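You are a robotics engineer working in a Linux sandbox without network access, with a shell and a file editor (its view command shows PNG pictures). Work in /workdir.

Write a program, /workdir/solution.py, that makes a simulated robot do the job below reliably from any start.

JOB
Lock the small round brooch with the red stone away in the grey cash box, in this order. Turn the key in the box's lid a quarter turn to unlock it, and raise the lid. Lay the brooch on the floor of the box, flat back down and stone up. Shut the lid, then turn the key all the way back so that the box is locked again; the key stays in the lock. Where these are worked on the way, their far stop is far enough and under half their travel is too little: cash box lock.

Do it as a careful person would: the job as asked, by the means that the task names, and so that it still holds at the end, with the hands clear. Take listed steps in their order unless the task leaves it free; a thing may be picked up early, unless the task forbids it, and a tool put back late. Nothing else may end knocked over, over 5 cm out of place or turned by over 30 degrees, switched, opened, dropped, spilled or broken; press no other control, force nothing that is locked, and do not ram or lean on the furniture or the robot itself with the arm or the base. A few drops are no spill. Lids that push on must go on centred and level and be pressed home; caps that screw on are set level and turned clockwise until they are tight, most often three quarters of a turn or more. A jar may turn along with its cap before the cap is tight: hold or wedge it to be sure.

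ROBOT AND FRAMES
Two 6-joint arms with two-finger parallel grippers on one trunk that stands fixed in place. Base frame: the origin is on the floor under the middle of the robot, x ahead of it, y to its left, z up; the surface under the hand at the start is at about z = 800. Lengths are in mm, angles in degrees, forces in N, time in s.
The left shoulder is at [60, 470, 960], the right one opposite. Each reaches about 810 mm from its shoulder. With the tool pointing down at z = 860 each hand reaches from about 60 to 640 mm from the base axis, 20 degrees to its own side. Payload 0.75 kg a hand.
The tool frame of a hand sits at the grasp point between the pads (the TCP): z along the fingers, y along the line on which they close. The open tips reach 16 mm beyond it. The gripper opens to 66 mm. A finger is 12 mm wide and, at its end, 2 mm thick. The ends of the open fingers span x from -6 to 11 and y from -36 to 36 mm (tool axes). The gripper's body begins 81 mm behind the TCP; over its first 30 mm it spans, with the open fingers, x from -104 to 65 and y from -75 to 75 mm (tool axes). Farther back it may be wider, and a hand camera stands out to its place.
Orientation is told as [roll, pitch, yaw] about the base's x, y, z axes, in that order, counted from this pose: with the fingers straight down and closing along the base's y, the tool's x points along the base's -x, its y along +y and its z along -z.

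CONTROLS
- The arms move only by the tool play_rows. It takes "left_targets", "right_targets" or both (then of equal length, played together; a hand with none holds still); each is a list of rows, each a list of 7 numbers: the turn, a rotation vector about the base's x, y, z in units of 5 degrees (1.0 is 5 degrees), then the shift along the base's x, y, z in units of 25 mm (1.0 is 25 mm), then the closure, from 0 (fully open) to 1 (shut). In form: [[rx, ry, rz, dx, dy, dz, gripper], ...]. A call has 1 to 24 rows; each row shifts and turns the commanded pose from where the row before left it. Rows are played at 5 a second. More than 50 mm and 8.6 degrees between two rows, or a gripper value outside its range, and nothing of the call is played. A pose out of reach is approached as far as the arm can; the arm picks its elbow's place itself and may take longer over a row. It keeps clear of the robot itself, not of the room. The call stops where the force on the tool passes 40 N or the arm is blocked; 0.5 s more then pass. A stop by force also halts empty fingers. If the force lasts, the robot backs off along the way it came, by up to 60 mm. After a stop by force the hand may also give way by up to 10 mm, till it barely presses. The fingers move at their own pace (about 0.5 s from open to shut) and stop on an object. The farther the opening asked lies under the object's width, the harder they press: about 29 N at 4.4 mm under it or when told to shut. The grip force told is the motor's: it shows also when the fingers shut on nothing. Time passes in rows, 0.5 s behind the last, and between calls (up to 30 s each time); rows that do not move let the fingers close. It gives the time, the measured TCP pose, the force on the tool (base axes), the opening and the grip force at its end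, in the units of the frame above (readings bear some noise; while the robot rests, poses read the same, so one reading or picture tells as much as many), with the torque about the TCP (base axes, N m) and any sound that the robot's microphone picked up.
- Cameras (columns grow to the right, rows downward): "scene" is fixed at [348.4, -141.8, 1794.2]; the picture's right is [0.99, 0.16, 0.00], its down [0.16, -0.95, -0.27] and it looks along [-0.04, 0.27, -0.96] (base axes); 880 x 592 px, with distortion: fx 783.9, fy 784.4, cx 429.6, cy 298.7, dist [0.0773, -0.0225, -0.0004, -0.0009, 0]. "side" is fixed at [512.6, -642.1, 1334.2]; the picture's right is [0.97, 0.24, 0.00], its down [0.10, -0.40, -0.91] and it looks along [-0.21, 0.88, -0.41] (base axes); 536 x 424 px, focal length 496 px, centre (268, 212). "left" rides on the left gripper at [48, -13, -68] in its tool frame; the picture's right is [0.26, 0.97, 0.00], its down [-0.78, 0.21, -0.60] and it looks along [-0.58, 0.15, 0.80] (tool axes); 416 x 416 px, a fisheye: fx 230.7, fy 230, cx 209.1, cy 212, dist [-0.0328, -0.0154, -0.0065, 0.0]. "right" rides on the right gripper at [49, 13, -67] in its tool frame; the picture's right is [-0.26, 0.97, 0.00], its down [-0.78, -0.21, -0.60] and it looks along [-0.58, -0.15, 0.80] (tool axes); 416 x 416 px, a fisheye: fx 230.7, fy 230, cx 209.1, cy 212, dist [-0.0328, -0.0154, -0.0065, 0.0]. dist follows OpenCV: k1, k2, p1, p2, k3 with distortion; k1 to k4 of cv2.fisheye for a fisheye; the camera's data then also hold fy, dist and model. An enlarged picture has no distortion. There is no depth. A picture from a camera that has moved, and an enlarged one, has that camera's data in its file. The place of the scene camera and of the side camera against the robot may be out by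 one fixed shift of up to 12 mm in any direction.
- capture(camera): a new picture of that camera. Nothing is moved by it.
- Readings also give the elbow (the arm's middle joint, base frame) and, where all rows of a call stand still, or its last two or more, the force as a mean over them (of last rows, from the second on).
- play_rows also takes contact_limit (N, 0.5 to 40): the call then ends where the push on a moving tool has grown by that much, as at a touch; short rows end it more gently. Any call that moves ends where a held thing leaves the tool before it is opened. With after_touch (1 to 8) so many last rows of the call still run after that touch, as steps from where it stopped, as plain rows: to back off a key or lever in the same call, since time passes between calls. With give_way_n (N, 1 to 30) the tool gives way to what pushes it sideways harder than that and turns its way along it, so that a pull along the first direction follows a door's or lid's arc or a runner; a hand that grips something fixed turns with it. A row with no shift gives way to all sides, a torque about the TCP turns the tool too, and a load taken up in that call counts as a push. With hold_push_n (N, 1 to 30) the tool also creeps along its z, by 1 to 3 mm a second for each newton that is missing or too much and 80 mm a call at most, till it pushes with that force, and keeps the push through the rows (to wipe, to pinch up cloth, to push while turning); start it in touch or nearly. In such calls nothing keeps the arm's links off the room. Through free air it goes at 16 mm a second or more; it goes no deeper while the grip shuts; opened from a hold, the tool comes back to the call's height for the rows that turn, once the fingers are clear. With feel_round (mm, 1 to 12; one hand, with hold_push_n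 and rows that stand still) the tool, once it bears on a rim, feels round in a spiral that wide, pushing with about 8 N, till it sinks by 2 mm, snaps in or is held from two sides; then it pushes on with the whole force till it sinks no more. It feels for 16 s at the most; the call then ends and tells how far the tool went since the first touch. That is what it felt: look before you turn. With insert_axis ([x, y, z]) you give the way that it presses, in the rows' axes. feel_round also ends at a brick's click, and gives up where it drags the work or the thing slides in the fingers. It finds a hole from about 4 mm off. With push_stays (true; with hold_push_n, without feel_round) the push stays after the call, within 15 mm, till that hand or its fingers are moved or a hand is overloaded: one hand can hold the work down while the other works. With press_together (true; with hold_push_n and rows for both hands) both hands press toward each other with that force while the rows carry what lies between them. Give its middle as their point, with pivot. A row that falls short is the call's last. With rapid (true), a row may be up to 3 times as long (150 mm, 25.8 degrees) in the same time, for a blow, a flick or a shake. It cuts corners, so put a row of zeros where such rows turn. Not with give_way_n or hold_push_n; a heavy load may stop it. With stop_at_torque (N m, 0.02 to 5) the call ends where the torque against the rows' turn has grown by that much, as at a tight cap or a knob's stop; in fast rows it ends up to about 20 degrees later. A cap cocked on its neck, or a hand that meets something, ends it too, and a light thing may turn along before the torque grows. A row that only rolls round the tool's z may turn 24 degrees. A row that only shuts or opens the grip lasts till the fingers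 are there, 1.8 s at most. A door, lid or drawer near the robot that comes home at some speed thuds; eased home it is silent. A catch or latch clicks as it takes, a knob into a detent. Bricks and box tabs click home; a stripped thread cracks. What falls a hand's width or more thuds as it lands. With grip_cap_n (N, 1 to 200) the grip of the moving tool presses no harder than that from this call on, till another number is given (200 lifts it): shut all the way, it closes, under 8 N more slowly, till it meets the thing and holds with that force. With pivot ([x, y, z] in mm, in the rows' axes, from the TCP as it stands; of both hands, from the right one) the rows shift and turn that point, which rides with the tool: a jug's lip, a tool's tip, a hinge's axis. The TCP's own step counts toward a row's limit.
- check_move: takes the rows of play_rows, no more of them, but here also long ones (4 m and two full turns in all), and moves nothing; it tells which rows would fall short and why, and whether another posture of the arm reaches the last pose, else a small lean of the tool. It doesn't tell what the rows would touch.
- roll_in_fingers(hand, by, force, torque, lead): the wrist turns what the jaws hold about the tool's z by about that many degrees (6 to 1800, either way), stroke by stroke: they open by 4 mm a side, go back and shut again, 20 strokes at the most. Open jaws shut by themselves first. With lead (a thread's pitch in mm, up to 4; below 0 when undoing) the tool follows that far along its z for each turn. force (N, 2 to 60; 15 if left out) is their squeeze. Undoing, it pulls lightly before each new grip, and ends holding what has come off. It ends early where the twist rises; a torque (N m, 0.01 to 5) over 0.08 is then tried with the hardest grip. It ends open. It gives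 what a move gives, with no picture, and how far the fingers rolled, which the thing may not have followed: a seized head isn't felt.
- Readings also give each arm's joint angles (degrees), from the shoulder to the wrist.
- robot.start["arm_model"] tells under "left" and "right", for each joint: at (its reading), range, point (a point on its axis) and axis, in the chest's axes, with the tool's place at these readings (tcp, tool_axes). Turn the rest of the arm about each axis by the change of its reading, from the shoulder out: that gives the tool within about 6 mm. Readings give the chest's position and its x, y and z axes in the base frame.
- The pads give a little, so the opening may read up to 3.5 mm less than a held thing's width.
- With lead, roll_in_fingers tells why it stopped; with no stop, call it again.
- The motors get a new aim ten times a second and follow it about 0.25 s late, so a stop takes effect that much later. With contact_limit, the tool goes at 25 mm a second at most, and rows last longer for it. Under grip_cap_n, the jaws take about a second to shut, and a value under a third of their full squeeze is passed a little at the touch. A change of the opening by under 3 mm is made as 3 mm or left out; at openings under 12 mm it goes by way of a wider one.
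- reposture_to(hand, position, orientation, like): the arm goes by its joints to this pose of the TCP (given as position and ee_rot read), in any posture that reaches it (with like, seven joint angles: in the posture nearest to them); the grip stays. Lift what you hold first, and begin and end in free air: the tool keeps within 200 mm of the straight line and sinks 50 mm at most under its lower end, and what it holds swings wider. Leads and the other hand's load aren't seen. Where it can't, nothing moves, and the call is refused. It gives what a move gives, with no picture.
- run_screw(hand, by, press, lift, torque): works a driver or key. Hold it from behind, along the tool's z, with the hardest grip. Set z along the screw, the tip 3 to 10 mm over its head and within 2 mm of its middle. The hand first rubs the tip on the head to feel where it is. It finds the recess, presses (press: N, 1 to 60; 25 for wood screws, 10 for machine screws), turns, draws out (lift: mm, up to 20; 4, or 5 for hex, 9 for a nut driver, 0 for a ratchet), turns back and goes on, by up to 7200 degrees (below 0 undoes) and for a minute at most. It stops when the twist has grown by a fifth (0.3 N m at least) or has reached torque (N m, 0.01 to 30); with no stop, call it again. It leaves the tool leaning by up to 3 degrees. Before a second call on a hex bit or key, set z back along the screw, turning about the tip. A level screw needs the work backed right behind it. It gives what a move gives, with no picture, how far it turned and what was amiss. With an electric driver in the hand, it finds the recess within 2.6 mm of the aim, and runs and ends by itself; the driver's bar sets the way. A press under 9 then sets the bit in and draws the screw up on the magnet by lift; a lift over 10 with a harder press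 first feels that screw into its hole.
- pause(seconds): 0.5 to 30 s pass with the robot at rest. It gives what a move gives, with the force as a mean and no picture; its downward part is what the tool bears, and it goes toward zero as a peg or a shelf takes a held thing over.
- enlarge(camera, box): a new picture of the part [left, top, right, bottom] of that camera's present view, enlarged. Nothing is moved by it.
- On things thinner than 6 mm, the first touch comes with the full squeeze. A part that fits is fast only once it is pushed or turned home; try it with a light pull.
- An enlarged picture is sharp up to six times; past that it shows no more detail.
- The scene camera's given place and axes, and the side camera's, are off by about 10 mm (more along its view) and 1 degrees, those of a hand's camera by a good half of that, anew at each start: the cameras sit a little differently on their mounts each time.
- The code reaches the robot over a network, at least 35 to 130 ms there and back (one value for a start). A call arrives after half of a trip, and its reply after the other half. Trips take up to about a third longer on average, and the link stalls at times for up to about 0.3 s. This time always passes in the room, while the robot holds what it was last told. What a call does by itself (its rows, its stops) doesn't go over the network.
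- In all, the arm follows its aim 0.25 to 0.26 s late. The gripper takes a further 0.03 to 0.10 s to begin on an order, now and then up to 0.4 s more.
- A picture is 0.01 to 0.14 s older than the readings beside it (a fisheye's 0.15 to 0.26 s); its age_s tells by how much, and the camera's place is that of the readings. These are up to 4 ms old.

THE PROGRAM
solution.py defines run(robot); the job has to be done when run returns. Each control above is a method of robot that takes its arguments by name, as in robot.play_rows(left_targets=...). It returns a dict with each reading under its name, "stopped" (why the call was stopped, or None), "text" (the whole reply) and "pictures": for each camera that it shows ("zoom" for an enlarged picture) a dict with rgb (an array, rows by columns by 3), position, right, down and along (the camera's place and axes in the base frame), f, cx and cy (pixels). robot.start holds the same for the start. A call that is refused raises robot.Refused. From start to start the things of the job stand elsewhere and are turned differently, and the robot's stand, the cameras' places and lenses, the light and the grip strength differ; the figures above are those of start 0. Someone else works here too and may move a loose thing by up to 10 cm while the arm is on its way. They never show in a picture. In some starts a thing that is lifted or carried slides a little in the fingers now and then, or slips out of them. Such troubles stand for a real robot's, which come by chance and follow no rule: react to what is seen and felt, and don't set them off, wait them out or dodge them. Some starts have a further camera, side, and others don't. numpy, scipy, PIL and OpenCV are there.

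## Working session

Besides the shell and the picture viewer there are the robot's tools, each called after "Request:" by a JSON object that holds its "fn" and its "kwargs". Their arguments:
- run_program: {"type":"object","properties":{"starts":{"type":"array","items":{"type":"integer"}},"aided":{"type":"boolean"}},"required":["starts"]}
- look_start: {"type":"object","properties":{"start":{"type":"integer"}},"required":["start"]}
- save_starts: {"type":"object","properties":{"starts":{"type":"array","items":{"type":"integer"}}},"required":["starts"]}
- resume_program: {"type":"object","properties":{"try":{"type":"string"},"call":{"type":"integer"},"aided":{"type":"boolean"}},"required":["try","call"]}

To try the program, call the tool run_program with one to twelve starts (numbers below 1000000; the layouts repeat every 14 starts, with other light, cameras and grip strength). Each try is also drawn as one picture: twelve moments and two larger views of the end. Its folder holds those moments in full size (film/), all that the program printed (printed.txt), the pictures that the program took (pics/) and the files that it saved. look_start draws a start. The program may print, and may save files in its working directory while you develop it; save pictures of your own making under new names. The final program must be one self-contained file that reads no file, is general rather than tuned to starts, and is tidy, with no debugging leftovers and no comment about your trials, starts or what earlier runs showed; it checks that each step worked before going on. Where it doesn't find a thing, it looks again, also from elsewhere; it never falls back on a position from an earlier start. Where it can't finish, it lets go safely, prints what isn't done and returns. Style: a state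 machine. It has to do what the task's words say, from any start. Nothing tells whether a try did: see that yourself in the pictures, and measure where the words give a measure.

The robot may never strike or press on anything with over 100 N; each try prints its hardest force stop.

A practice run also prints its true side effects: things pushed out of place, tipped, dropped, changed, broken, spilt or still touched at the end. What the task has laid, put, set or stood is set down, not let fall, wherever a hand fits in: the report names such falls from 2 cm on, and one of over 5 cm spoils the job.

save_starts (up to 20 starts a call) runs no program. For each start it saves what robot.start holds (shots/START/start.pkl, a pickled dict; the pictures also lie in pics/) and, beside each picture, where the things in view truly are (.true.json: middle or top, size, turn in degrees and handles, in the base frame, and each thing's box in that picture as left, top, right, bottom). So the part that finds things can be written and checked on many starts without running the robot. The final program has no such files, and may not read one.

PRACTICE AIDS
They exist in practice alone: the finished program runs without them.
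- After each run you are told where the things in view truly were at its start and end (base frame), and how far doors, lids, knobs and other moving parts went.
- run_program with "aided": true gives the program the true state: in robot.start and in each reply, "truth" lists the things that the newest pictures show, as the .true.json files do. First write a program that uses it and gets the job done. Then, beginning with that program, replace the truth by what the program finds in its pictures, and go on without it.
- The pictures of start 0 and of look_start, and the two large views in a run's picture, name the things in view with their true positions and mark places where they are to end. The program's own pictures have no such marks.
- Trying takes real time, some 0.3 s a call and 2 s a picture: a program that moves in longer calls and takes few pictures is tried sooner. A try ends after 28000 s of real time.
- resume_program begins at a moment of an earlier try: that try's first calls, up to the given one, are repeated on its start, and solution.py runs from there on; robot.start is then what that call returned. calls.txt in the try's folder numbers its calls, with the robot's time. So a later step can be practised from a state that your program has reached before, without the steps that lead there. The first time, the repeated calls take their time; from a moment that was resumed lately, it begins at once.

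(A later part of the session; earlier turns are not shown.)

Request:
{"fn": "run_program", "kwargs": {"starts": [14,15,16,17,19,20,21,22,23,25,26,27], "aided": true}}

```text
start 14: the program ran to its end; ended at 164 s after 93 calls; force stops 0; side effects: none; picture: runs/018_start14/film.png
truly, at the start (base frame, mm): cash box lock middle [445.0, 53.0, 877.0], turned to -0.0 degrees (shut 0.0, open 90.0); cash box lid middle [498.0, 53.0, 878.0], turned to -0.0 degrees (shut 0.0, open 100.0); brooch middle [339.0, 138.0, 806.0], turned 132.0 degrees; cash box key middle [445.0, 53.0, 901.0], turned 90.0 degrees; moisture meter switch middle [400.0, 326.0, 833.0], slid to 0.0 (shut 0.0, open 22.0); moisture meter middle [419.0, 285.0, 812.0], turned -70.0 degrees; stuffed envelope middle [400.0, -217.0, 812.0], turned -90.0 degrees; stuffed envelope middle [400.0, -217.0, 804.0], turned -90.0 degrees; cash box middle [500.0, 53.0, 830.0], turned -90.0 degrees
truly, at the end (base frame, mm): cash box lock middle [443.0, 56.0, 877.0], turned to -0.0 degrees (shut 0.0, open 90.0); cash box lid middle [497.0, 55.0, 878.0], turned to -0.0 degrees (shut 0.0, open 100.0); brooch middle [499.0, 73.0, 810.0], turned 89.0 degrees; moisture meter switch middle [400.0, 326.0, 833.0], slid to 0.0 (shut 0.0, open 22.0); moisture meter middle [419.0, 285.0, 812.0], turned -70.0 degrees; stuffed envelope middle [400.0, -217.0, 812.0], turned -90.0 degrees; stuffed envelope middle [400.0, -217.0, 804.0], turned -90.0 degrees; stored box middle [680.0, 433.0, 950.0], turned 90.0 degrees; cash box key middle [443.0, 56.0, 901.0], turned 89.0 degrees; stored box middle [680.0, 433.0, 850.0], turned -90.0 degrees
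truly, parts that move: cash box lock turns from 0 (shut) to 90 (open) degrees: -0 at the start, -0 to 90 on the way, -0 at the end; cash box lid turns from 0 (shut) to 100 (open) degrees: -0 at the start, -0 to 100 on the way, -0 at the end; moisture meter switch slides from 0 (shut) to 22 (open) mm: 0 at the start, 0 to 0 on the way, 0 at the end
The brooch is locked away in the cash box.

start 15: the program ran to its end; ended at 204 s after 123 calls; force stops 0; side effects: none; picture: runs/018_start15/film.png
truly, at the start (base frame, mm): cash box lock middle [495.0, -124.0, 877.0], turned to -0.0 degrees (shut 0.0, open 90.0); cash box lid middle [548.0, -124.0, 878.0], turned to -0.0 degrees (shut 0.0, open 100.0); brooch middle [413.0, -96.0, 806.0], turned 53.0 degrees; cash box key middle [495.0, -124.0, 901.0], turned 90.0 degrees; moisture meter switch middle [450.0, 149.0, 833.0], slid to 0.0 (shut 0.0, open 22.0); moisture meter middle [469.0, 108.0, 812.0], turned -70.0 degrees; cash box middle [550.0, -124.0, 830.0], turned -90.0 degrees; stuffed envelope middle [450.0, -394.0, 812.0], turned -90.0 degrees; stuffed envelope middle [450.0, -394.0, 804.0], turned -90.0 degrees
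truly, at the end (base frame, mm): cash box lock middle [487.0, -128.0, 877.0], turned to -0.0 degrees (shut 0.0, open 90.0); cash box lid middle [540.0, -126.0, 878.0], turned to -0.0 degrees (shut 0.0, open 100.0); brooch middle [544.0, -142.0, 810.0], turned 91.0 degrees; stuffed envelope middle [450.0, -394.0, 812.0], turned -90.0 degrees; stuffed envelope middle [450.0, -394.0, 804.0], turned -90.0 degrees; cash box key middle [487.0, -128.0, 901.0], turned 92.0 degrees; moisture meter switch middle [450.0, 149.0, 833.0], slid to 0.0 (shut 0.0, open 22.0); moisture meter middle [469.0, 108.0, 812.0], turned -70.0 degrees; cash box middle [542.0, -126.0, 830.0], turned -88.0 degrees; stored box middle [730.0, 256.0, 950.0], turned 90.0 degrees
truly, parts that move: cash box lock turns from 0 (shut) to 90 (open) degrees: -0 at the start, -0 to 90 on the way, -0 at the end; cash box lid turns from 0 (shut) to 100 (open) degrees: -0 at the start, -0 to 100 on the way, -0 at the end; moisture meter switch slides from 0 (shut) to 22 (open) mm: 0 at the start, 0 to 0 on the way, 0 at the end
pick_brooch: the arm was stopped: stopped in row 9 (right hand): the held thing left the tool; the commanded pose is now the measured one
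lock: the box is not as expected
The brooch is locked away in the cash box.

start 16: the program ran to its end; ended at 225 s after 138 calls; force stops 0; side effects: none; picture: runs/018_start16/film.png
truly, at the start (base frame, mm): cash box lock middle [495.0, 72.0, 877.0], turned to -0.0 degrees (shut 0.0, open 90.0); cash box lid middle [548.0, 72.0, 878.0], turned to -0.0 degrees (shut 0.0, open 100.0); brooch middle [388.0, 10.0, 806.0], turned -134.0 degrees; cash box key middle [495.0, 72.0, 901.0], turned 90.0 degrees; stuffed envelope middle [450.0, -198.0, 812.0], turned -90.0 degrees; stuffed envelope middle [450.0, -198.0, 804.0], turned -90.0 degrees; moisture meter switch middle [450.0, 345.0, 833.0], slid to 0.0 (shut 0.0, open 22.0); moisture meter middle [469.0, 304.0, 812.0], turned -70.0 degrees; cash box middle [550.0, 72.0, 830.0], turned -90.0 degrees
truly, at the end (base frame, mm): cash box lock middle [494.0, 72.0, 877.0], turned to 0.0 degrees (shut 0.0, open 90.0); cash box lid middle [548.0, 72.0, 878.0], turned to -0.0 degrees (shut 0.0, open 100.0); brooch middle [552.0, 91.0, 810.0], turned -168.0 degrees; moisture meter switch middle [450.0, 345.0, 833.0], slid to 0.0 (shut 0.0, open 22.0); moisture meter middle [469.0, 304.0, 812.0], turned -70.0 degrees; stuffed envelope middle [450.0, -198.0, 812.0], turned -90.0 degrees; stuffed envelope middle [450.0, -198.0, 804.0], turned -90.0 degrees; cash box key middle [494.0, 72.0, 901.0], turned 90.0 degrees; stored box middle [730.0, 452.0, 950.0], turned 90.0 degrees; stored box middle [730.0, 452.0, 850.0], turned -90.0 degrees
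truly, parts that move: cash box lock turns from 0 (shut) to 90 (open) degrees: -0 at the start, -0 to 90 on the way, 0 at the end; cash box lid turns from 0 (shut) to 100 (open) degrees: -0 at the start, -0 to 100 on the way, -0 at the end; moisture meter switch slides from 0 (shut) to 22 (open) mm: 0 at the start, 0 to 0 on the way, 0 at the end
unlock: the fingers are not centred on the key
pick_brooch: the arm was stopped: stopped in row 6 (left hand): the held thing left the tool; the commanded pose is now the measured one
The brooch is locked away in the cash box.

start 17: the program ran to its end; ended at 162 s after 94 calls; force stops 0; side effects: none; picture: runs/018_start17/film.png
truly, at the start (base frame, mm): cash box lock middle [445.0, -38.0, 877.0], turned to -0.0 degrees (shut 0.0, open 90.0); cash box lid middle [498.0, -38.0, 878.0], turned to -0.0 degrees (shut 0.0, open 100.0); brooch middle [300.0, -54.0, 806.0], turned 72.0 degrees; cash box key middle [445.0, -38.0, 901.0], turned 90.0 degrees; moisture meter switch middle [400.0, 235.0, 833.0], slid to 0.0 (shut 0.0, open 22.0); stuffed envelope middle [400.0, -308.0, 812.0], turned -90.0 degrees; stuffed envelope middle [400.0, -308.0, 804.0], turned -90.0 degrees; moisture meter middle [419.0, 194.0, 812.0], turned -70.0 degrees; cash box middle [500.0, -38.0, 830.0], turned -90.0 degrees
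truly, at the end (base frame, mm): cash box lock middle [445.0, -38.0, 877.0], turned to -0.0 degrees (shut 0.0, open 90.0); cash box lid middle [498.0, -38.0, 878.0], turned to -0.0 degrees (shut 0.0, open 100.0); brooch middle [500.0, -61.0, 810.0], turned 115.0 degrees; stuffed envelope middle [400.0, -308.0, 812.0], turned -90.0 degrees; stuffed envelope middle [400.0, -308.0, 804.0], turned -90.0 degrees; moisture meter switch middle [400.0, 235.0, 833.0], slid to 0.0 (shut 0.0, open 22.0); moisture meter middle [419.0, 194.0, 812.0], turned -70.0 degrees; stored box middle [680.0, 342.0, 950.0], turned 90.0 degrees; stored box middle [680.0, 342.0, 850.0], turned -90.0 degrees; cash box key middle [445.0, -38.0, 901.0], turned 90.0 degrees; duster middle [697.0, -398.0, 801.0], its own corners [[792.0, -485.0, 801.0], [785.0, -308.0, 801.0], [608.0, -313.0, 801.0], [614.0, -490.0, 801.0]], 100% lying open
truly, parts that move: cash box lock turns from 0 (shut) to 90 (open) degrees: -0 at the start, -0 to 90 on the way, -0 at the end; cash box lid turns from 0 (shut) to 100 (open) degrees: -0 at the start, -0 to 100 on the way, -0 at the end; moisture meter switch slides from 0 (shut) to 22 (open) mm: 0 at the start, 0 to 0 on the way, 0 at the end
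The brooch is locked away in the cash box.

start 19: the program ran to its end; ended at 176 s after 99 calls; force stops 1, the hardest at 40 N; side effects: none; picture: runs/018_start19/film.png
truly, at the start (base frame, mm): cash box lock middle [445.0, -67.0, 877.0], turned to -0.0 degrees (shut 0.0, open 90.0); cash box lid middle [498.0, -67.0, 878.0], turned to -0.0 degrees (shut 0.0, open 100.0); brooch middle [330.0, -143.0, 806.0], turned 155.0 degrees; cash box key middle [445.0, -67.0, 901.0], turned 90.0 degrees; stored box middle [680.0, 313.0, 950.0], turned 90.0 degrees; stuffed envelope middle [400.0, -337.0, 812.0], turned -90.0 degrees; stuffed envelope middle [400.0, -337.0, 804.0], turned -90.0 degrees; cash box middle [500.0, -67.0, 830.0], turned -90.0 degrees; moisture meter switch middle [400.0, 206.0, 833.0], slid to 0.0 (shut 0.0, open 22.0); stored box middle [680.0, 313.0, 850.0], turned -90.0 degrees; moisture meter middle [419.0, 165.0, 812.0], turned -70.0 degrees
truly, at the end (base frame, mm): cash box lock middle [446.0, -67.0, 877.0], turned to -0.0 degrees (shut 0.0, open 90.0); cash box lid middle [499.0, -67.0, 878.0], turned to -0.0 degrees (shut 0.0, open 100.0); brooch middle [505.0, -81.0, 810.0], turned -158.0 degrees; stuffed envelope middle [400.0, -337.0, 812.0], turned -90.0 degrees; stuffed envelope middle [400.0, -337.0, 804.0], turned -90.0 degrees; moisture meter switch middle [400.0, 206.0, 833.0], slid to 0.0 (shut 0.0, open 22.0); moisture meter middle [419.0, 165.0, 812.0], turned -70.0 degrees; stored box middle [680.0, 313.0, 950.0], turned 90.0 degrees; cash box key middle [446.0, -67.0, 901.0], turned 90.0 degrees; stored box middle [680.0, 313.0, 850.0], turned -90.0 degrees; cash box middle [501.0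, -67.0, 830.0], turned -90.0 degrees
truly, parts that move: cash box lock turns from 0 (shut) to 90 (open) degrees: -0 at the start, -0 to 90 on the way, -0 at the end; cash box lid turns from 0 (shut) to 100 (open) degrees: -0 at the start, -0 to 100 on the way, -0 at the end; moisture meter switch slides from 0 (shut) to 22 (open) mm: 0 at the start, 0 to 0 on the way, 0 at the end
The brooch is locked away in the cash box.

start 20: the program ran to its end; ended at 171 s after 93 calls; force stops 0; side effects: none; picture: runs/018_start20/film.png
truly, at the start (base frame, mm): cash box lock middle [445.0, 105.0, 877.0], turned to -0.0 degrees (shut 0.0, open 90.0); cash box lid middle [498.0, 105.0, 878.0], turned to -0.0 degrees (shut 0.0, open 100.0); brooch middle [362.0, 140.0, 806.0], turned -38.0 degrees; cash box key middle [445.0, 105.0, 901.0], turned 90.0 degrees; moisture meter switch middle [400.0, 378.0, 833.0], slid to 0.0 (shut 0.0, open 22.0); stuffed envelope middle [400.0, -165.0, 812.0], turned -90.0 degrees; stuffed envelope middle [400.0, -165.0, 804.0], turned -90.0 degrees; moisture meter middle [419.0, 337.0, 812.0], turned -70.0 degrees; cash box middle [500.0, 105.0, 830.0], turned -90.0 degrees
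truly, at the end (base frame, mm): cash box lock middle [443.0, 108.0, 877.0], turned to -0.0 degrees (shut 0.0, open 90.0); cash box lid middle [496.0, 107.0, 878.0], turned to -0.0 degrees (shut 0.0, open 100.0); brooch middle [501.0, 130.0, 810.0], turned -81.0 degrees; moisture meter switch middle [400.0, 378.0, 833.0], slid to 0.0 (shut 0.0, open 22.0); moisture meter middle [419.0, 337.0, 812.0], turned -70.0 degrees; cash box key middle [443.0, 108.0, 901.0], turned 89.0 degrees; stuffed envelope middle [400.0, -165.0, 812.0], turned -90.0 degrees; stuffed envelope middle [400.0, -165.0, 804.0], turned -90.0 degrees; stored box middle [680.0, 485.0, 950.0], turned 90.0 degrees; stored box middle [680.0, 485.0, 850.0], turned -90.0 degrees; cash box middle [498.0, 107.0, 830.0], turned -91.0 degrees
truly, parts that move: cash box lock turns from 0 (shut) to 90 (open) degrees: -0 at the start, -0 to 90 on the way, -0 at the end; cash box lid turns from 0 (shut) to 100 (open) degrees: -0 at the start, -0 to 100 on the way, -0 at the end; moisture meter switch slides from 0 (shut) to 22 (open) mm: 0 at the start, 0 to 0 on the way, 0 at the end
The brooch is locked away in the cash box.

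start 21: the program ran to its end; ended at 171 s after 103 calls; force stops 0; side effects: none; picture: runs/018_start21/film.png
truly, at the start (base frame, mm): cash box lock middle [445.0, -150.0, 877.0], turned to -0.0 degrees (shut 0.0, open 90.0); cash box lid middle [498.0, -150.0, 878.0], turned to -0.0 degrees (shut 0.0, open 100.0); brooch middle [329.0, -102.0, 806.0], turned 168.0 degrees; cash box key middle [445.0, -150.0, 901.0], turned 90.0 degrees; cash box middle [500.0, -150.0, 830.0], turned -90.0 degrees; stuffed envelope middle [400.0, -420.0, 812.0], turned -90.0 degrees; stuffed envelope middle [400.0, -420.0, 804.0], turned -90.0 degrees; stored box middle [680.0, 230.0, 950.0], turned 90.0 degrees
truly, at the end (base frame, mm): cash box lock middle [446.0, -151.0, 877.0], turned to -0.0 degrees (shut 0.0, open 90.0); cash box lid middle [499.0, -150.0, 878.0], turned to -0.0 degrees (shut 0.0, open 100.0); brooch middle [501.0, -169.0, 810.0], turned -154.0 degrees; stuffed envelope middle [400.0, -420.0, 812.0], turned -90.0 degrees; stuffed envelope middle [400.0, -420.0, 804.0], turned -90.0 degrees; cash box key middle [446.0, -151.0, 901.0], turned 90.0 degrees; moisture meter switch middle [400.0, 123.0, 833.0], slid to 0.0 (shut 0.0, open 22.0); cash box middle [501.0, -150.0, 830.0], turned -90.0 degrees; stored box middle [680.0, 230.0, 950.0], turned 90.0 degrees; moisture meter middle [419.0, 82.0, 812.0], turned -70.0 degrees; stored box middle [680.0, 230.0, 850.0], turned -90.0 degrees; duster middle [697.0, -448.0, 801.0], its own corners [[792.0, -535.0, 801.0], [785.0, -358.0, 801.0], [608.0, -363.0, 801.0], [614.0, -540.0, 801.0]], 100% lying open
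truly, parts that move: cash box lock turns from 0 (shut) to 90 (open) degrees: -0 at the start, -0 to 90 on the way, -0 at the end; cash box lid turns from 0 (shut) to 100 (open) degrees: -0 at the start, -0 to 100 on the way, -0 at the end; moisture meter switch slides from 0 (shut) to 22 (open) mm: 0 at the start, 0 to 0 on the way, 0 at the end
pick_brooch: the arm was stopped: stopped in row 5 (right hand): the held thing left the tool; the commanded pose is now the measured one
The brooch is locked away in the cash box.

start 22: the program ran to its end; ended at 172 s after 100 calls; force stops 0; side effects: none; picture: runs/018_start22/film.png
truly, at the start (base frame, mm): cash box lock middle [445.0, -152.0, 877.0], turned to 0.0 degrees (shut 0.0, open 90.0); cash box lid middle [498.0, -152.0, 878.0], turned to -0.0 degrees (shut 0.0, open 100.0); brooch middle [347.0, -123.0, 806.0], turned 29.0 degrees; cash box key middle [445.0, -152.0, 901.0], turned 90.0 degrees; cash box middle [500.0, -152.0, 830.0], turned -90.0 degrees; stuffed envelope middle [400.0, -422.0, 812.0], turned -90.0 degrees; stuffed envelope middle [400.0, -422.0, 804.0], turned -90.0 degrees
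truly, at the end (base frame, mm): cash box lock middle [446.0, -152.0, 877.0], turned to -0.0 degrees (shut 0.0, open 90.0); cash box lid middle [499.0, -152.0, 878.0], turned to -0.0 degrees (shut 0.0, open 100.0); brooch middle [504.0, -174.0, 810.0], turned 73.0 degrees; stuffed envelope middle [400.0, -422.0, 812.0], turned -90.0 degrees; stuffed envelope middle [400.0, -422.0, 804.0], turned -90.0 degrees; cash box key middle [446.0, -152.0, 901.0], turned 90.0 degrees; moisture meter switch middle [400.0, 121.0, 833.0], slid to 0.0 (shut 0.0, open 22.0); cash box middle [501.0, -152.0, 830.0], turned -90.0 degrees; stored box middle [680.0, 228.0, 950.0], turned 90.0 degrees; moisture meter middle [419.0, 80.0, 812.0], turned -70.0 degrees; duster middle [697.0, -398.0, 801.0], its own corners [[792.0, -485.0, 801.0], [785.0, -308.0, 801.0], [608.0, -313.0, 801.0], [614.0, -490.0, 801.0]], 100% lying open; stored box middle [680.0, 228.0, 850.0], turned -90.0 degrees
truly, parts that move: cash box lock turns from 0 (shut) to 90 (open) degrees: 0 at the start, 0 to 90 on the way, -0 at the end; cash box lid turns from 0 (shut) to 100 (open) degrees: -0 at the start, -0 to 100 on the way, -0 at the end; moisture meter switch slides from 0 (shut) to 22 (open) mm: 0 at the start, 0 to 0 on the way, 0 at the end
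The brooch is locked away in the cash box.

start 23: the program ran to its end; ended at 162 s after 96 calls; force stops 0; side effects: none; picture: runs/018_start23/film.png
truly, at the start (base frame, mm): cash box lock middle [445.0, -115.0, 877.0], turned to 0.0 degrees (shut 0.0, open 90.0); cash box lid middle [498.0, -115.0, 878.0], turned to -0.0 degrees (shut 0.0, open 100.0); brooch middle [359.0, -101.0, 806.0], turned 93.0 degrees; cash box key middle [445.0, -115.0, 901.0], turned 90.0 degrees; stuffed envelope middle [400.0, -385.0, 812.0], turned -90.0 degrees; stuffed envelope middle [400.0, -385.0, 804.0], turned -90.0 degrees; cash box middle [500.0, -115.0, 830.0], turned -90.0 degrees
truly, at the end (base frame, mm): cash box lock middle [447.0, -116.0, 877.0], turned to -0.0 degrees (shut 0.0, open 90.0); cash box lid middle [500.0, -115.0, 878.0], turned to -0.0 degrees (shut 0.0, open 100.0); brooch middle [504.0, -135.0, 810.0], turned 134.0 degrees; stuffed envelope middle [400.0, -385.0, 812.0], turned -90.0 degrees; stuffed envelope middle [400.0, -385.0, 804.0], turned -90.0 degrees; cash box key middle [447.0, -116.0, 901.0], turned 91.0 degrees; moisture meter switch middle [400.0, 158.0, 833.0], slid to 0.0 (shut 0.0, open 22.0); stored box middle [680.0, 265.0, 950.0], turned 90.0 degrees; moisture meter middle [419.0, 117.0, 812.0], turned -70.0 degrees; cash box middle [502.0, -115.0, 830.0], turned -89.0 degrees; stored box middle [680.0, 265.0, 850.0], turned -90.0 degrees; duster middle [697.0, -398.0, 801.0], its own corners [[792.0, -485.0, 801.0], [785.0, -308.0, 801.0], [608.0, -313.0, 801.0], [614.0, -490.0, 801.0]], 100% lying open
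truly, parts that move: cash box lock turns from 0 (shut) to 90 (open) degrees: 0 at the start, 0 to 90 on the way, -0 at the end; cash box lid turns from 0 (shut) to 100 (open) degrees: -0 at the start, -0 to 100 on the way, -0 at the end; moisture meter switch slides from 0 (shut) to 22 (open) mm: 0 at the start, 0 to 0 on the way, 0 at the end
The brooch is locked away in the cash box.

start 25: the program ran to its end; ended at 172 s after 97 calls; force stops 0; side effects: none; picture: runs/018_start25/film.png
truly, at the start (base frame, mm): cash box lock middle [477.0, -30.0, 877.0], turned to 0.0 degrees (shut 0.0, open 90.0); cash box lid middle [530.0, -30.0, 878.0], turned to -0.0 degrees (shut 0.0, open 100.0); brooch middle [322.0, -35.0, 806.0], turned -95.0 degrees; cash box key middle [477.0, -30.0, 901.0], turned 90.0 degrees; moisture meter switch middle [432.0, 243.0, 833.0], slid to 0.0 (shut 0.0, open 22.0); moisture meter middle [451.0, 202.0, 812.0], turned -70.0 degrees; stuffed envelope middle [432.0, -300.0, 812.0], turned -90.0 degrees; stuffed envelope middle [432.0, -300.0, 804.0], turned -90.0 degrees; cash box middle [532.0, -30.0, 830.0], turned -90.0 degrees
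truly, at the end (base frame, mm): cash box lock middle [477.0, -30.0, 877.0], turned to -0.0 degrees (shut 0.0, open 90.0); cash box lid middle [530.0, -30.0, 878.0], turned to -0.0 degrees (shut 0.0, open 100.0); brooch middle [533.0, -50.0, 810.0], turned -52.0 degrees; stuffed envelope middle [432.0, -300.0, 812.0], turned -90.0 degrees; stuffed envelope middle [432.0, -300.0, 804.0], turned -90.0 degrees; moisture meter switch middle [432.0, 243.0, 833.0], slid to 0.0 (shut 0.0, open 22.0); moisture meter middle [451.0, 202.0, 812.0], turned -70.0 degrees; stored box middle [712.0, 350.0, 950.0], turned 90.0 degrees; cash box key middle [477.0, -30.0, 901.0], turned 90.0 degrees; stored box middle [712.0, 350.0, 850.0], turned -90.0 degrees; duster middle [697.0, -448.0, 801.0], its own corners [[792.0, -535.0, 801.0], [785.0, -358.0, 801.0], [608.0, -363.0, 801.0], [614.0, -540.0, 801.0]], 100% lying open
truly, parts that move: cash box lock turns from 0 (shut) to 90 (open) degrees: 0 at the start, 0 to 90 on the way, -0 at the end; cash box lid turns from 0 (shut) to 100 (open) degrees: -0 at the start, -0 to 100 on the way, -0 at the end; moisture meter switch slides from 0 (shut) to 22 (open) mm: 0 at the start, 0 to 0 on the way, 0 at the end
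The brooch is locked away in the cash box.

start 26: the program ran to its end; ended at 171 s after 103 calls; force stops 0; side effects: none; picture: runs/018_start26/film.png
truly, at the start (base frame, mm): cash box lock middle [495.0, 55.0, 877.0], turned to -0.0 degrees (shut 0.0, open 90.0); cash box lid middle [548.0, 55.0, 878.0], turned to -0.0 degrees (shut 0.0, open 100.0); brooch middle [402.0, -19.0, 806.0], turned 148.0 degrees; cash box key middle [495.0, 55.0, 901.0], turned 90.0 degrees; stuffed envelope middle [450.0, -215.0, 812.0], turned -90.0 degrees; stuffed envelope middle [450.0, -215.0, 804.0], turned -90.0 degrees; moisture meter switch middle [450.0, 328.0, 833.0], slid to 0.0 (shut 0.0, open 22.0); moisture meter middle [469.0, 287.0, 812.0], turned -70.0 degrees; cash box middle [550.0, 55.0, 830.0], turned -90.0 degrees
truly, at the end (base frame, mm): cash box lock middle [494.0, 57.0, 877.0], turned to -0.0 degrees (shut 0.0, open 90.0); cash box lid middle [547.0, 56.0, 878.0], turned to -0.0 degrees (shut 0.0, open 100.0); brooch middle [553.0, 77.0, 810.0], turned 100.0 degrees; moisture meter switch middle [450.0, 328.0, 833.0], slid to 0.0 (shut 0.0, open 22.0); moisture meter middle [469.0, 287.0, 812.0], turned -70.0 degrees; stuffed envelope middle [450.0, -215.0, 812.0], turned -90.0 degrees; stuffed envelope middle [450.0, -215.0, 804.0], turned -90.0 degrees; stored box middle [730.0, 435.0, 950.0], turned 90.0 degrees; cash box key middle [494.0, 57.0, 901.0], turned 89.0 degrees; stored box middle [730.0, 435.0, 850.0], turned -90.0 degrees
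truly, parts that move: cash box lock turns from 0 (shut) to 90 (open) degrees: -0 at the start, -0 to 90 on the way, -0 at the end; cash box lid turns from 0 (shut) to 100 (open) degrees: -0 at the start, -0 to 100 on the way, -0 at the end; moisture meter switch slides from 0 (shut) to 22 (open) mm: 0 at the start, 0 to 0 on the way, 0 at the end
The brooch is locked away in the cash box.

start 27: the program ran to its end; ended at 319 s after 230 calls; force stops 1, the hardest at 40 N; side effects: cash key was pushed out of place; picture: runs/018_start27/film.png
truly, at the start (base frame, mm): cash box lock middle [495.0, 82.0, 877.0], turned to 0.0 degrees (shut 0.0, open 90.0); cash box lid middle [548.0, 82.0, 878.0], turned to -0.0 degrees (shut 0.0, open 100.0); brooch middle [361.0, 65.0, 806.0], turned -141.0 degrees; cash box key middle [495.0, 82.0, 901.0], turned 90.0 degrees; moisture meter switch middle [450.0, 355.0, 833.0], slid to 0.0 (shut 0.0, open 22.0); stuffed envelope middle [450.0, -188.0, 812.0], turned -90.0 degrees; stuffed envelope middle [450.0, -188.0, 804.0], turned -90.0 degrees; moisture meter middle [469.0, 314.0, 812.0], turned -70.0 degrees; cash box middle [550.0, 82.0, 830.0], turned -90.0 degrees
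truly, at the end (base frame, mm): cash box lock middle [474.0, 97.0, 877.0], turned to 42.4 degrees (shut 0.0, open 90.0); cash box lid middle [527.0, 97.0, 878.0], turned to -0.0 degrees (shut 0.0, open 100.0); brooch middle [531.0, 115.0, 810.0], turned 176.0 degrees; cash box key middle [474.0, 97.0, 900.0], turned 51.0 degrees; cash box middle [529.0, 97.0, 830.0], turned -90.0 degrees; moisture meter middle [469.0, 314.0, 812.0], turned -70.0 degrees; moisture meter switch middle [450.0, 355.0, 833.0], slid to 0.0 (shut 0.0, open 22.0); stuffed envelope middle [450.0, -188.0, 812.0], turned -90.0 degrees; stuffed envelope middle [450.0, -188.0, 804.0], turned -90.0 degrees; stored box middle [730.0, 462.0, 950.0], turned 90.0 degrees
truly, parts that move: cash box lock turns from 0 (shut) to 90 (open) degrees: 0 at the start, 0 to 90 on the way, 42.4 at the end; cash box lid turns from 0 (shut) to 100 (open) degrees: -0 at the start, -0 to 100 on the way, -0 at the end; moisture meter switch slides from 0 (shut) to 22 (open) mm: 0 at the start, 0 to 0 on the way, 0 at the end
shut_lid: the box is not as expected
lock: the key can't be made out
lock: the fingers are not centred on the key
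lock: the fingers are not centred on the key
lock: the fingers are not centred on the key
lock: the fingers are not centred on the key
lock: the box is not as expected
lock: the fingers are not centred on the key
lock: the fingers are not centred on the key
Not done.
```

```bash
cd /workdir; sed -e 's/  */ /g' -e 's/\.0,/,/g' -e 's/\.0]/]/g' runs/018_start27/dbg.txt | cut -c1-200 | head -84
```

```text
== locate 
== survey 1.5
 look001 ok 277 0.93 at -84.7 25.4 197.9 innov -7.4 3.7 3.0 0.4 -0.3 -2.3 lid -0.0 key -0.1 | lock 0.0 lid -0.0 box [550, 82] -90.0
 read_key -0.5588027345426845
== unlock 9.8
 look002 ok 146 0.86 at -59.1 1.3 145.7 innov -1.1 0.0 -1.5 -0.7 0.6 -0.4 lid -0.0 key 1.1 | lock 0.0 lid -0.0 box [550, 82] -90.0
 look003 ok 109 0.78 at -57.3 -1.0 111.8 innov -0.4 0.1 -0.6 0.0 -0.0 0.0 lid 0.0 key 2.4? | lock 0.0 lid -0.0 box [550, 82] -90.0
 opening 16.0 -> 15.9 sq 0.1 tips -55.6 -2.7 99.9 lean 4 q 42 50 38 -1 88 134
 opening 7.0 -> 7.0 sq 0.1 tips -55.0 -2.8 101.7 lean 4 q 42 50 38 -1 88 135
 roll 31 bow 1.1 -0.3 10.0 open 5.9 sq 0.1 | lock 28.7 lid -0.0 box [550, 82] -90.0
 roll 31 bow 1.0 -0.2 8.6 open 6.8 sq 1.3 | lock 52.7 lid -0.0 box [550, 82] -90.0
 roll 31 bow -0.3 -0.1 6.6 open 6.5 sq 1.0 | lock 82.4 lid -0.0 box [550, 82] -90.0
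 roll 4 bow -1.1 -0.1 7.9 open 6.5 sq 0.6 | lock 86.6 lid -0.0 box [550, 82] -90.0
 roll 4 bow -0.9 0.1 7.7 open 7.0 sq 1.3 | lock 88.2 lid -0.0 box [550, 82] -90.0
 roll 4 bow -1.2 0.1 8.2 open 7.3 sq 2.6 | lock 90.0 lid 0.1 box [550, 82] -90.0
 roll 4 bow -1.2 0.2 8.1 open 8.1 sq 4.5 | lock 90.0 lid 0.0 box [549, 82] -90.0
 roll 4 bow -1.0 0.6 6.0 open 8.6 sq 8.2 | lock 90.0 lid -0.0 box [550, 82] -90.0
 opening 50.0 -> 50.5 sq 0.0 tips -59.8 2.1 96.8 lean 3 q 42 51 38 -1 88 22
 look004 ok 256 0.93 at -55.7 1.9 154.9 innov 0.9 -0.3 0.1 0.3 -0.3 0.2 lid 0.0 key 92.4 | lock 90.0 lid -0.0 box [550, 82] -90.0
 read_key 88.09053318187449
== raise_lid 39.6
 look005 ok 292 0.92 at -132.8 16.9 118.3 innov -1.7 -2.1 1.8 0.0 0.5 0.3 lid -0.0 key 86.3 | lock 90.0 lid -0.0 box [550, 82] -90.0
 look006 ok 245 0.88 at -118.1 21.6 79.1 innov -2.8 1.0 1.5 0.4 0.2 0.3 lid -0.0 key 90.0? | lock 90.0 lid -0.0 box [550, 82] -90.0
 look007 ok 307 0.85 at -59.1 20.1 164.8 innov 3.9 -0.3 -3.8 0.1 -0.6 -0.3 lid 27.3 key 87.5 | lock 90.0 lid 27.5 box [550, 82] -90.0
 look008 ok 112 0.84 at -22.9 22.1 182.1 innov -1.4 -0.2 -0.4 -0.4 0.6 0.2 lid 39.8 key 87.3 | lock 90.0 lid 39.5 box [552, 82] -91.0
 look009 ok 125 0.89 at 132.1 116.7 206.3 innov 0.3 1.8 1.4 0.3 -0.2 0.6 lid 100.8 key 90.0? | lock 90.0 lid 100.0 box [551, 83] -91.0
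 opening 60.0 -> 60.5 sq 0.0 tips 139.2 104.6 199.1 lean 68 q 12 43 58 70 48 -85
 look010 ok 174 0.96 at 104.7 163.1 222.9 innov 0.3 0.9 0.6 -0.0 -0.0 0.0 lid 100.8 key 90.0? | lock 90.0 lid 100.0 box [551, 83] -91.0
== pick_brooch 75.6
 look011 ok 336 0.98 at -164.8 16.1 193.7 innov -2.2 -1.4 1.0 -0.4 0.2 -0.1 lid 100.0 key 90.0? | lock 90.0 lid 100.0 box [551, 83] -91.0
 brooch [-191.1 -20.6 0. ] true -189.7 -21.3 6.0
 look012 ok 223 0.91 at -192.4 -25.3 36.8 innov -2.6 -1.6 -2.1 -0.1 -0.2 -0.6 lid 100.0 key 90.0? | lock 90.0 lid 100.0 box [551, 83] -91.0
 brooch [-193.9 -19.6 0. ] true -189.7 -21.3 6.0
 !! 92.0 ['stopped in row 2 (left hand): the force on the tool passed its limit at 40 N (the readings are from after the stop); the commanded pose is now the measured one', None] F 0.8 -2.9 -0.1
 opening 0.0 -> 43.5 sq 21.7 tips -193.7 -18.1 1.8 lean 12 q 56 34 89 -10 48 49
== lay_brooch 94.3
 look013 ok 107 0.84 at -7.1 26.5 105.2 innov -0.6 1.9 2.0 0.0 0.0 0.6 lid 100.0 key 90.0? | lock 90.0 lid 100.0 box [551, 83] -91.0
 opening 56.0 -> 56.4 sq 0.0 tips -0.1 20.8 12.2 lean 12 q 35 57 44 6 69 -23
 look014 ok 105 0.83 at -8.8 26.5 101.1 innov -0.3 0.4 -0.9 -0.0 -0.1 0.1 lid 100.0 key 90.0? | lock 90.0 lid 100.0 box [552, 83] -91.0
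 brooch [ 0.3 17.7 4. ] true 1.7 18.0 10.0
== shut_lid 106.2
 look015 ok 167 0.94 at 105.8 158.9 223.2 innov 0.6 0.3 -0.1 0.2 -0.5 -0.1 lid 100.0 key 90.0? | lock 90.0 lid 100.0 box [552, 83] -91.0
 opening 42.0 -> 42.4 sq 0.0 tips 140.3 97.6 203.7 lean 68 q 12 45 53 67 50 -80
 look016 BAD 227 0.69 at -38.6 14.2 175.1 innov 1.7 -2.2 -4.4 0.4 1.4 -0.2 lid 33.1 key 88.2 | lock 90.0 lid 34.7 box [552, 83] -91.0
 SETBACK the box is not as expected
== recover 124.5
 opening 50.0 -> 50.0 sq 0.5 tips -30.7 14.9 164.0 lean 38 q 48 29 72 -32 54 -27
 !! 131.8 [None, 'thud'] F -0.2 -0.9 -9.6
== survey 131.8
 look017 BAD 110 0.35 at -78.9 18.7 202.4 innov -10.4 10.7 -4.5 0.3 0.9 0.1 lid 100.0 key 90.0? | lock 90.0 lid -0.0 box [552, 83] -91.0
 look018 ok 276 1.00 at -78.1 18.5 202.1 innov 0.8 -0.3 -0.3 0.3 -0.0 0.2 lid -0.0 key 89.8 | lock 90.0 lid -0.0 box [552, 83] -91.0
 read_key 89.48095424966334
== lock 135.6
 look019 ok 242 0.89 at -55.8 -2.5 158.4 innov -0.4 -0.2 0.3 -0.1 -0.1 -0.0 lid 0.0 key 92.6? | lock 90.0 lid -0.0 box [552, 83] -91.0
 look020 ok 214 0.90 at -54.3 -1.1 110.6 innov 0.6 -0.4 -0.3 -0.0 0.0 -0.0 lid -0.0 key 95.0 | lock 90.0 lid -0.0 box [552, 83] -91.0
 opening 16.0 -> 15.7 sq 0.2 tips -58.7 -0.2 100.5 lean 4 q 41 50 38 1 88 43
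 opening 7.0 -> 8.6 sq 0.0 tips -58.9 0.6 102.7 lean 4 q 41 50 38 1 89 43
 roll -31 bow 1.1 -0.5 18.5 open 6.8 sq 0.1 | lock 59.8 lid -0.0 box [551, 83] -91.0
 !! 153.0 [None, 'pop'] F -22.5 21.0 -7.0
 roll -31 bow 1.7 1.6 25.7 open 6.8 sq 0.1 | lock 42.8 lid -0.0 box [551, 83] -91.0
 !! 154.8 [None, 'snap'] F 3.7 -3.0 3.4
 roll -31 bow -1.1 2.3 29.7 open 6.8 sq 0.1 | lock 42.5 lid -0.0 box [552, 83] -91.0
 roll -4 bow -1.1 2.9 27.9 open 6.8 sq 0.0 | lock 42.5 lid -0.0 box [552, 83] -91.0
 roll -4 bow -1.6 1.6 29.2 open 6.8 sq 0.0 | lock 42.5 lid -0.0 box [552, 83] -91.0
 roll -4 bow -1.4 2.0 27.2 open 6.8 sq 0.1 | lock 42.5 lid -0.0 box [552, 83] -91.0
 roll -4 bow -2.0 0.9 28.9 open 6.8 sq 0.1 | lock 42.5 lid -0.0 box [552, 83] -91.0
 roll -4 bow -2.2 1.3 28.6 open 6.8 sq 0.1 | lock 42.5 lid -0.0 box [552, 83] -91.0
 roll -4 bow -1.8 0.9 29.7 open 6.8 sq 0.1 | lock 42.5 lid -0.0 box [552, 83] -91.0
 roll -4 bow -2.4 0.4 26.1 open 6.8 sq 0.0 | lock 42.5 lid -0.0 box [552, 83] -91.0
 roll -4 bow -2.6 0.3 25.9 open 6.8 sq 0.1 | lock 42.5 lid -0.0 box [552, 83] -91.0
 roll -4 bow -2.6 0.2 26.1 open 6.8 sq 0.0 | lock 42.4 lid -0.0 box [552, 83] -91.0
 opening 50.0 -> 49.7 sq 0.1 tips -53.9 0.2 120.7 lean 1 q 41 58 20 -0 102 172
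 look021 ok 128 0.74 at -53.8 -1.3 150.8 innov 5.4 1.3 0.4 -0.0 -0.1 -0.2 lid -0.0 key -0.3? | lock 42.4 lid -0.0 box [546, 83] -90.0
 read_key None
 SETBACK the key can't be made out
== recover 168.3
 opening 50.0 -> 49.7 sq 0.0 tips -70.7 14.2 97.2 lean 7 q 42 60 20 -2 108 134
== survey 171.3
 look022 ok 235 0.84 at -76.4 19.3 205.5 innov 1.0 0.5 -0.3 0.2 0.3 -0.2 lid -0.0 key 0.4? | lock 42.4 lid -0.0 box [546, 83] -90.0
 read_key 35.460180566361664
== lock 173.7
 look023 ok 154 0.88 at -56.3 0.7 167.8 innov -0.2 -0.7 0.1 0.0 0.0 -0.1 lid -0.0 key 37.2 | lock 42.4 lid -0.0 box [546, 83] -90.0
 look024 ok 123 0.80 at -52.6 -0.2 123.5 innov 0.7 -0.0 1.2 -0.3 -0.2 -0.1 lid -0.0 key 36.1? | lock 42.4 lid -0.0 box [546, 83] -90.0
 SETBACK the fingers are not centred on the key
```

View /workdir/runs/018_start27/film.png

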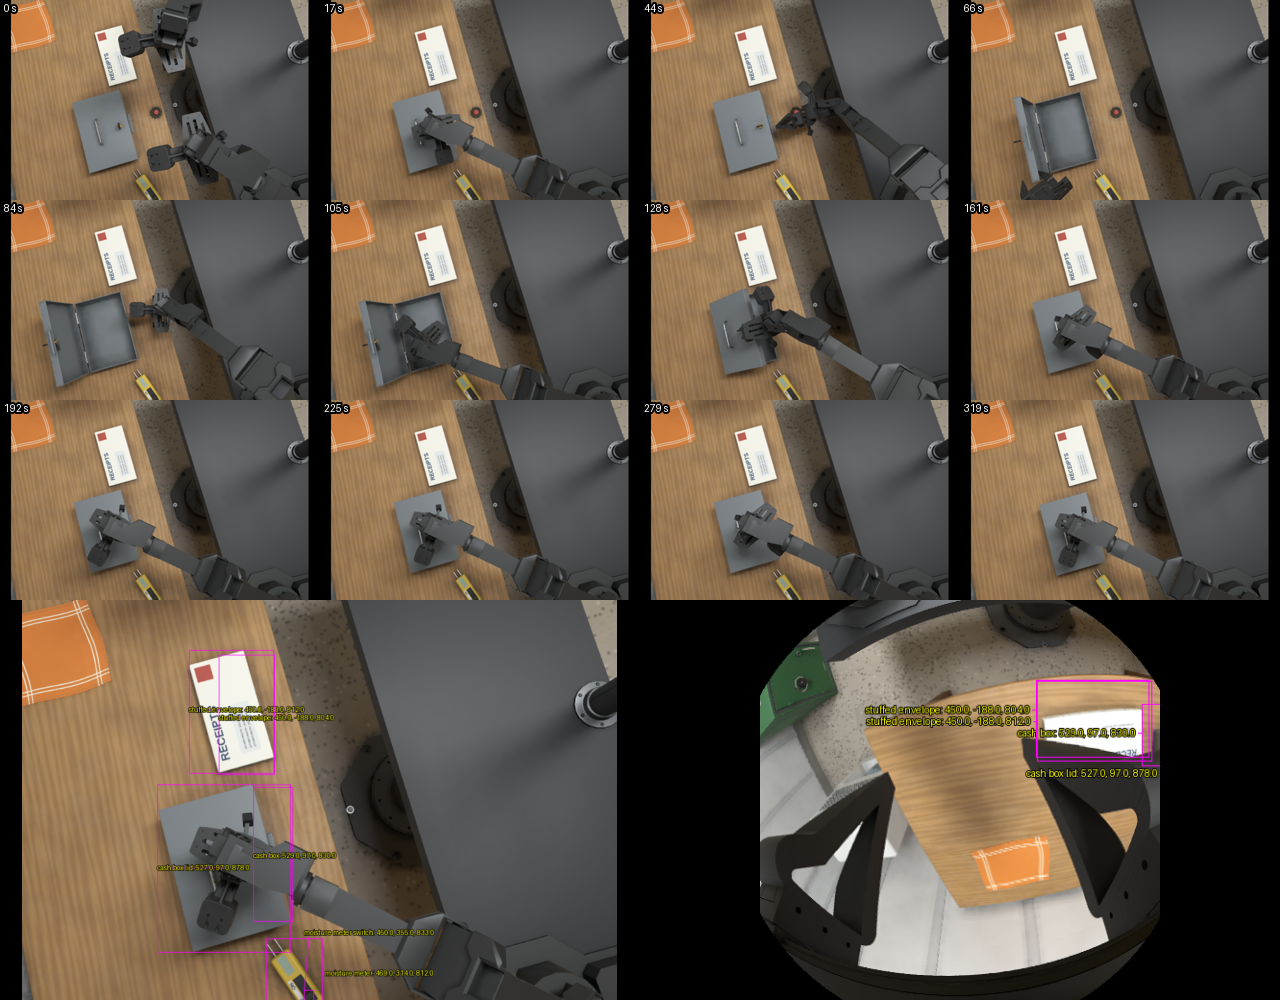

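```bash
cd /workdir; awk 'NR>=108 && NR<=128' runs/018_start27/calls.txt | cut -c1-260; for s in 15 16; do echo start $s; sed -e 's/  */ /g' -e 's/\.0,/,/g' -e 's/\.0]/]/g' runs/018_start$s/dbg.txt | grep -v 'look.* ok' | cut -c1-120 | sed 's/lid -\?0.0 //'; done | head -120
```

```text
108 175.7 s capture
109 177.9 s play_rows
110 178.0 s capture
111 180.3 s play_rows
112 181.4 s play_rows
113 182.8 s play_rows
114 183.9 s play_rows
115 185.5 s play_rows
116 186.8 s play_rows
117 188.2 s play_rows
118 189.4 s play_rows
119 190.5 s play_rows
120 191.7 s play_rows
121 193.2 s play_rows
122 193.3 s capture
123 195.2 s play_rows
124 195.2 s capture
125 197.3 s play_rows
126 197.4 s capture
127 198.5 s play_rows
128 199.7 s play_rows
start 15
== locate 
== survey 3.8
 read_key -1.3409608537140336
== unlock 9.4
 opening 16.0 -> 16.0 sq 0.2 tips -55.4 -3.1 101.9 lean 0 q 38 46 45 2 89 -53
 opening 7.0 -> 6.8 sq 0.0 tips -55.4 -2.4 99.7 lean 1 q 38 46 46 2 89 -53
 roll 31 bow 0.2 0.2 10.3 open 7.2 sq 1.5 | lock 15.5 box [550, -124] -90.0
 roll 31 bow 0.6 0.4 12.0 open 7.2 sq 1.2 | lock 47.5 box [550, -124] -90.0
 roll 31 bow 1.7 0.4 10.2 open 7.2 sq 1.9 | lock 77.5 box [550, -124] -90.0
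 roll 4 bow 1.4 0.6 8.9 open 7.2 sq 2.1 | lock 81.3 box [550, -124] -90.0
 roll 4 bow 1.3 0.4 6.6 open 7.2 sq 1.0 | lock 86.0 box [550, -124] -90.0
 roll 4 bow 1.2 0.4 6.4 open 7.2 sq 1.7 | lock 89.1 box [550, -124] -90.0
 roll 4 bow 1.3 0.4 6.4 open 8.0 sq 3.0 | lock 90.0 box [550, -124] -90.0
 roll 4 bow 1.5 0.5 6.3 open 8.4 sq 6.2 | lock 90.0 box [550, -124] -90.0
 opening 50.0 -> 49.6 sq 0.1 tips -57.1 0.4 96.4 lean 0 q 38 46 46 2 88 59
 read_key 91.02350690120511
== raise_lid 39.9
 opening 60.0 -> 59.6 sq 0.1 tips 141.2 -100.8 192.9 lean 68 q 7 43 58 72 52 -91
== pick_brooch 79.7
 brooch [-140.4 29.9 0. ] true -140.0 28.0 6.0
 brooch [-153.9 91.6 0. ] true -148.0 91.0 6.0
 brooch [-151.7 91.4 0. ] true -148.0 91.0 6.0
 opening 0.0 -> 41.6 sq 16.6 tips -153.1 90.9 2.5 lean 12 q 54 43 71 -7 58 42
 !! 98.1 ['stopped in row 9 (right hand): the held thing left the tool; the commanded pose is now the measured one', Non
 SETBACK the arm was stopped: stopped in row 9 (right hand): the held thing left the tool; the commanded pose is now the
== recover 98.1
 opening 50.0 -> 50.4 sq 0.1 tips -165.3 76.4 77.7 lean 11 q 54 35 71 -6 67 41
== survey 100.3
== pick_brooch 102.2
 brooch [-186.3 51.9 0. ] true -186.0 50.0 6.0
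 brooch [-190.3 51.1 0. ] true -186.0 50.0 6.0
 opening 0.0 -> 42.0 sq 19.0 tips -191.6 49.8 3.0 lean 12 q 55 33 90 -8 49 44
== lay_brooch 118.8
 opening 56.0 -> 56.0 sq 0.0 tips -3.8 -17.9 9.5 lean 13 q 31 50 56 10 65 -32
 brooch [ 1.2 -16.2 4. ] true 1.0 -16.0 10.0
== shut_lid 130.6
 opening 42.0 -> 42.0 sq 0.2 tips 140.4 -92.2 215.4 lean 69 q 8 44 54 71 54 -86
 !! 162.3 [None, 'thud'] F 7.9 10.4 -7.7
== lock 165.2
 opening 16.0 -> 16.0 sq 0.2 tips -57.8 0.3 98.4 lean 0 q 37 47 45 2 88 36
 opening 7.0 -> 6.0 sq 0.0 tips -57.8 0.6 98.9 lean 0 q 37 47 45 2 89 36
 roll -31 bow 0.2 -1.0 12.6 open 6.4 sq 1.6 | lock 70.4 box [553, -123] -90.0
 roll -31 bow 0.5 -1.0 15.1 open 6.4 sq 1.7 | lock 39.2 box [553, -123] -90.0
 roll -31 bow 1.5 -0.6 17.2 open 6.4 sq 2.1 | lock 7.4 box [553, -123] -90.0
 roll -4 bow 1.5 -0.6 17.2 open 6.4 sq 1.6 | lock 3.3 box [553, -123] -90.0
 roll -4 bow 1.6 -0.6 17.2 open 6.8 sq 2.3 | lock -0.0 box [553, -123] -90.0
 roll -4 bow 1.7 -0.6 17.2 open 7.2 sq 4.5 | lock -0.0 box [553, -123] -90.0
 roll -4 bow 2.0 -0.7 17.2 open 8.0 sq 7.5 | lock -0.0 box [553, -123] -90.0
 opening 50.0 -> 50.4 sq 0.0 tips -53.1 3.3 128.1 lean 4 q 37 51 31 5 100 -75
 !! 194.7 [None, None, 'right hand out of reach, approached as far as the arm can'] F -0.5 -1.1 -3.5
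 look025 BAD 75 0.51 at -75.8 -7.5 119.9 innov 7.2 3.0 -0.3 0.5 -0.5 0.0 key 0.8? | lock 3.0 lid -0.0 box [549,
 SETBACK the box is not as expected
== recover 194.7
 !! 196.8 [None, None, 'right hand out of reach, approached as far as the arm can'] F -4.0 -3.2 -2.7
 opening 50.4 -> 50.8 sq 1.7 tips -92.7 -22.5 91.6 lean 20 q 36 62 20 8 119 -74
== survey 196.8
 read_key -1.78087299049933
== finish 200.4
start 16
== locate 
== survey 1.7
 read_key 0.10443848515914311
== unlock 9.8
 SETBACK the fingers are not centred on the key
== recover 23.9
 opening 50.0 -> 49.9 sq 0.1 tips -51.3 -6.6 97.6 lean 7 q 43 50 40 -2 83 131
== survey 27.4
 read_key -0.2972648016200126
== unlock 29.0
 opening 16.4 -> 16.0 sq 0.0 tips -54.5 -4.3 97.0 lean 6 q 43 49 41 -0 83 131
 opening 7.4 -> 10.1 sq 0.0 tips -54.7 -3.2 93.9 lean 6 q 43 49 42 -1 83 131
 roll 31 bow 0.7 0.1 6.6 open 8.2 sq 0.1 | lock 25.0 box [550, 72] -90.0
 roll 31 bow 0.9 -0.9 5.7 open 7.2 sq 0.4 | lock 55.9 box [550, 72] -90.0
 roll 31 bow -0.0 -0.4 5.5 open 7.7 sq 0.9 | lock 80.0 box [549, 72] -90.0
 roll 4 bow -0.3 -0.3 5.4 open 7.7 sq 1.1 | lock 82.5 box [549, 72] -90.0
 roll 4 bow -0.4 -0.3 5.5 open 7.7 sq 1.6 | lock 86.1 box [549, 72] -90.0
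 roll 4 bow -0.4 -0.1 5.7 open 7.7 sq 1.4 | lock 89.4 box [549, 72] -90.0
 roll 4 bow -0.5 0.1 5.9 open 8.3 sq 3.2 | lock 90.0 box [549, 72] -90.0
 roll 4 bow -0.4 0.3 6.0 open 9.0 sq 4.9 | lock 90.0 box [549, 72] -90.0
 roll 4 bow -0.3 0.5 6.1 open 9.8 sq 6.9 | lock 90.0 box [549, 72] -90.0
 opening 50.0 -> 49.8 sq 0.1 tips -57.4 0.9 96.1 lean 6 q 43 49 41 -1 83 15
 read_key 89.66372298375603
== raise_lid 56.5
 opening 60.0 -> 59.7 sq 0.1 tips 138.9 101.4 194.1 lean 68 q 14 44 57 69 47 -87
== pick_brooch 94.5
 brooch [-162.3 -64.9 0. ] true -162.0 -63.0 6.0
 brooch [-172.5 17.9 0. ] true -169.0 18.0 6.0
 brooch [-172.6 16.9 0. ] true -169.0 18.0 6.0
 opening 0.0 -> 42.9 sq 18.1 tips -173.1 16.2 4.8 lean 12 q 53 33 91 -11 46 43
 !! 120.5 ['stopped in row 6 (left hand): the held thing left the tool; the commanded pose is now the measured one', Non
 SETBACK the arm was stopped: stopped in row 6 (left hand): the held thing left the tool; the commanded pose is now the 
== recover 120.5
 opening 50.0 -> 50.4 sq 0.0 tips -178.0 26.3 53.0 lean 12 q 53 27 91 -10 53 41
== survey 123.0
== pick_brooch 125.8
 brooch [-171.1 20.7 0. ] true -170.0 21.0 6.0
 brooch [-172.9 20.4 0. ] true -170.0 21.0 6.0
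 opening 0.0 -> 42.4 sq 17.4 tips -173.5 21.1 3.6 lean 12 q 53 32 92 -10 46 41
== lay_brooch 140.0
 opening 56.0 -> 55.7 sq 0.0 tips -0.3 17.8 16.7 lean 14 q 36 57 42 6 69 -26
 brooch [ 1.7 18.7 4. ] true 2.0 19.0 10.0
== shut_lid 151.7
 opening 42.0 -> 41.8 sq 0.1 tips 138.5 93.9 213.6 lean 69 q 14 44 54 68 48 -84
== lock 186.6
 opening 16.4 -> 16.6 sq 0.1 tips -56.3 -0.4 102.2 lean 6 q 43 50 39 -1 85 40
 opening 7.4 -> 10.9 sq 0.0 tips -56.1 -0.3 102.3 lean 6 q 43 50 39 -1 85 40
 roll -31 bow 2.7 0.9 16.1 open 7.4 sq 1.4 | lock 70.6 box [550, 72] -90.0
 roll -31 bow 2.4 1.7 19.7 open 7.7 sq 2.2 | lock 42.8 lid 0.1 box [550, 72] -90.0
 roll -31 bow 0.7 1.4 19.6 open 7.7 sq 1.9 | lock 11.6 box [551, 71] -90.0
 roll -4 bow -0.2 1.3 20.8 open 7.5 sq 1.1 | lock 6.2 box [551, 71] -90.0
 roll -4 bow -0.8 1.1 20.9 open 7.7 sq 1.6 | lock 2.5 box [551, 71] -90.0
 roll -4 bow -1.2 0.9 20.9 open 7.8 sq 2.6 | lock -0.0 box [551, 71] -90.0
 roll -4 bow -1.6 0.1 21.1 open 8.6 sq 4.6 | lock -0.0 box [551, 71] -90.0
 roll -4 bow -1.9 -0.3 20.9 open 9.6 sq 6.5 | lock -0.0 box [551, 71] -90.0
 opening 50.0 -> 49.6 sq 0.1 tips -51.4 -2.2 122.1 lean 3 q 43 58 20 -3 100 156
 read_key -0.08602588696105345
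== finish 220.4
```

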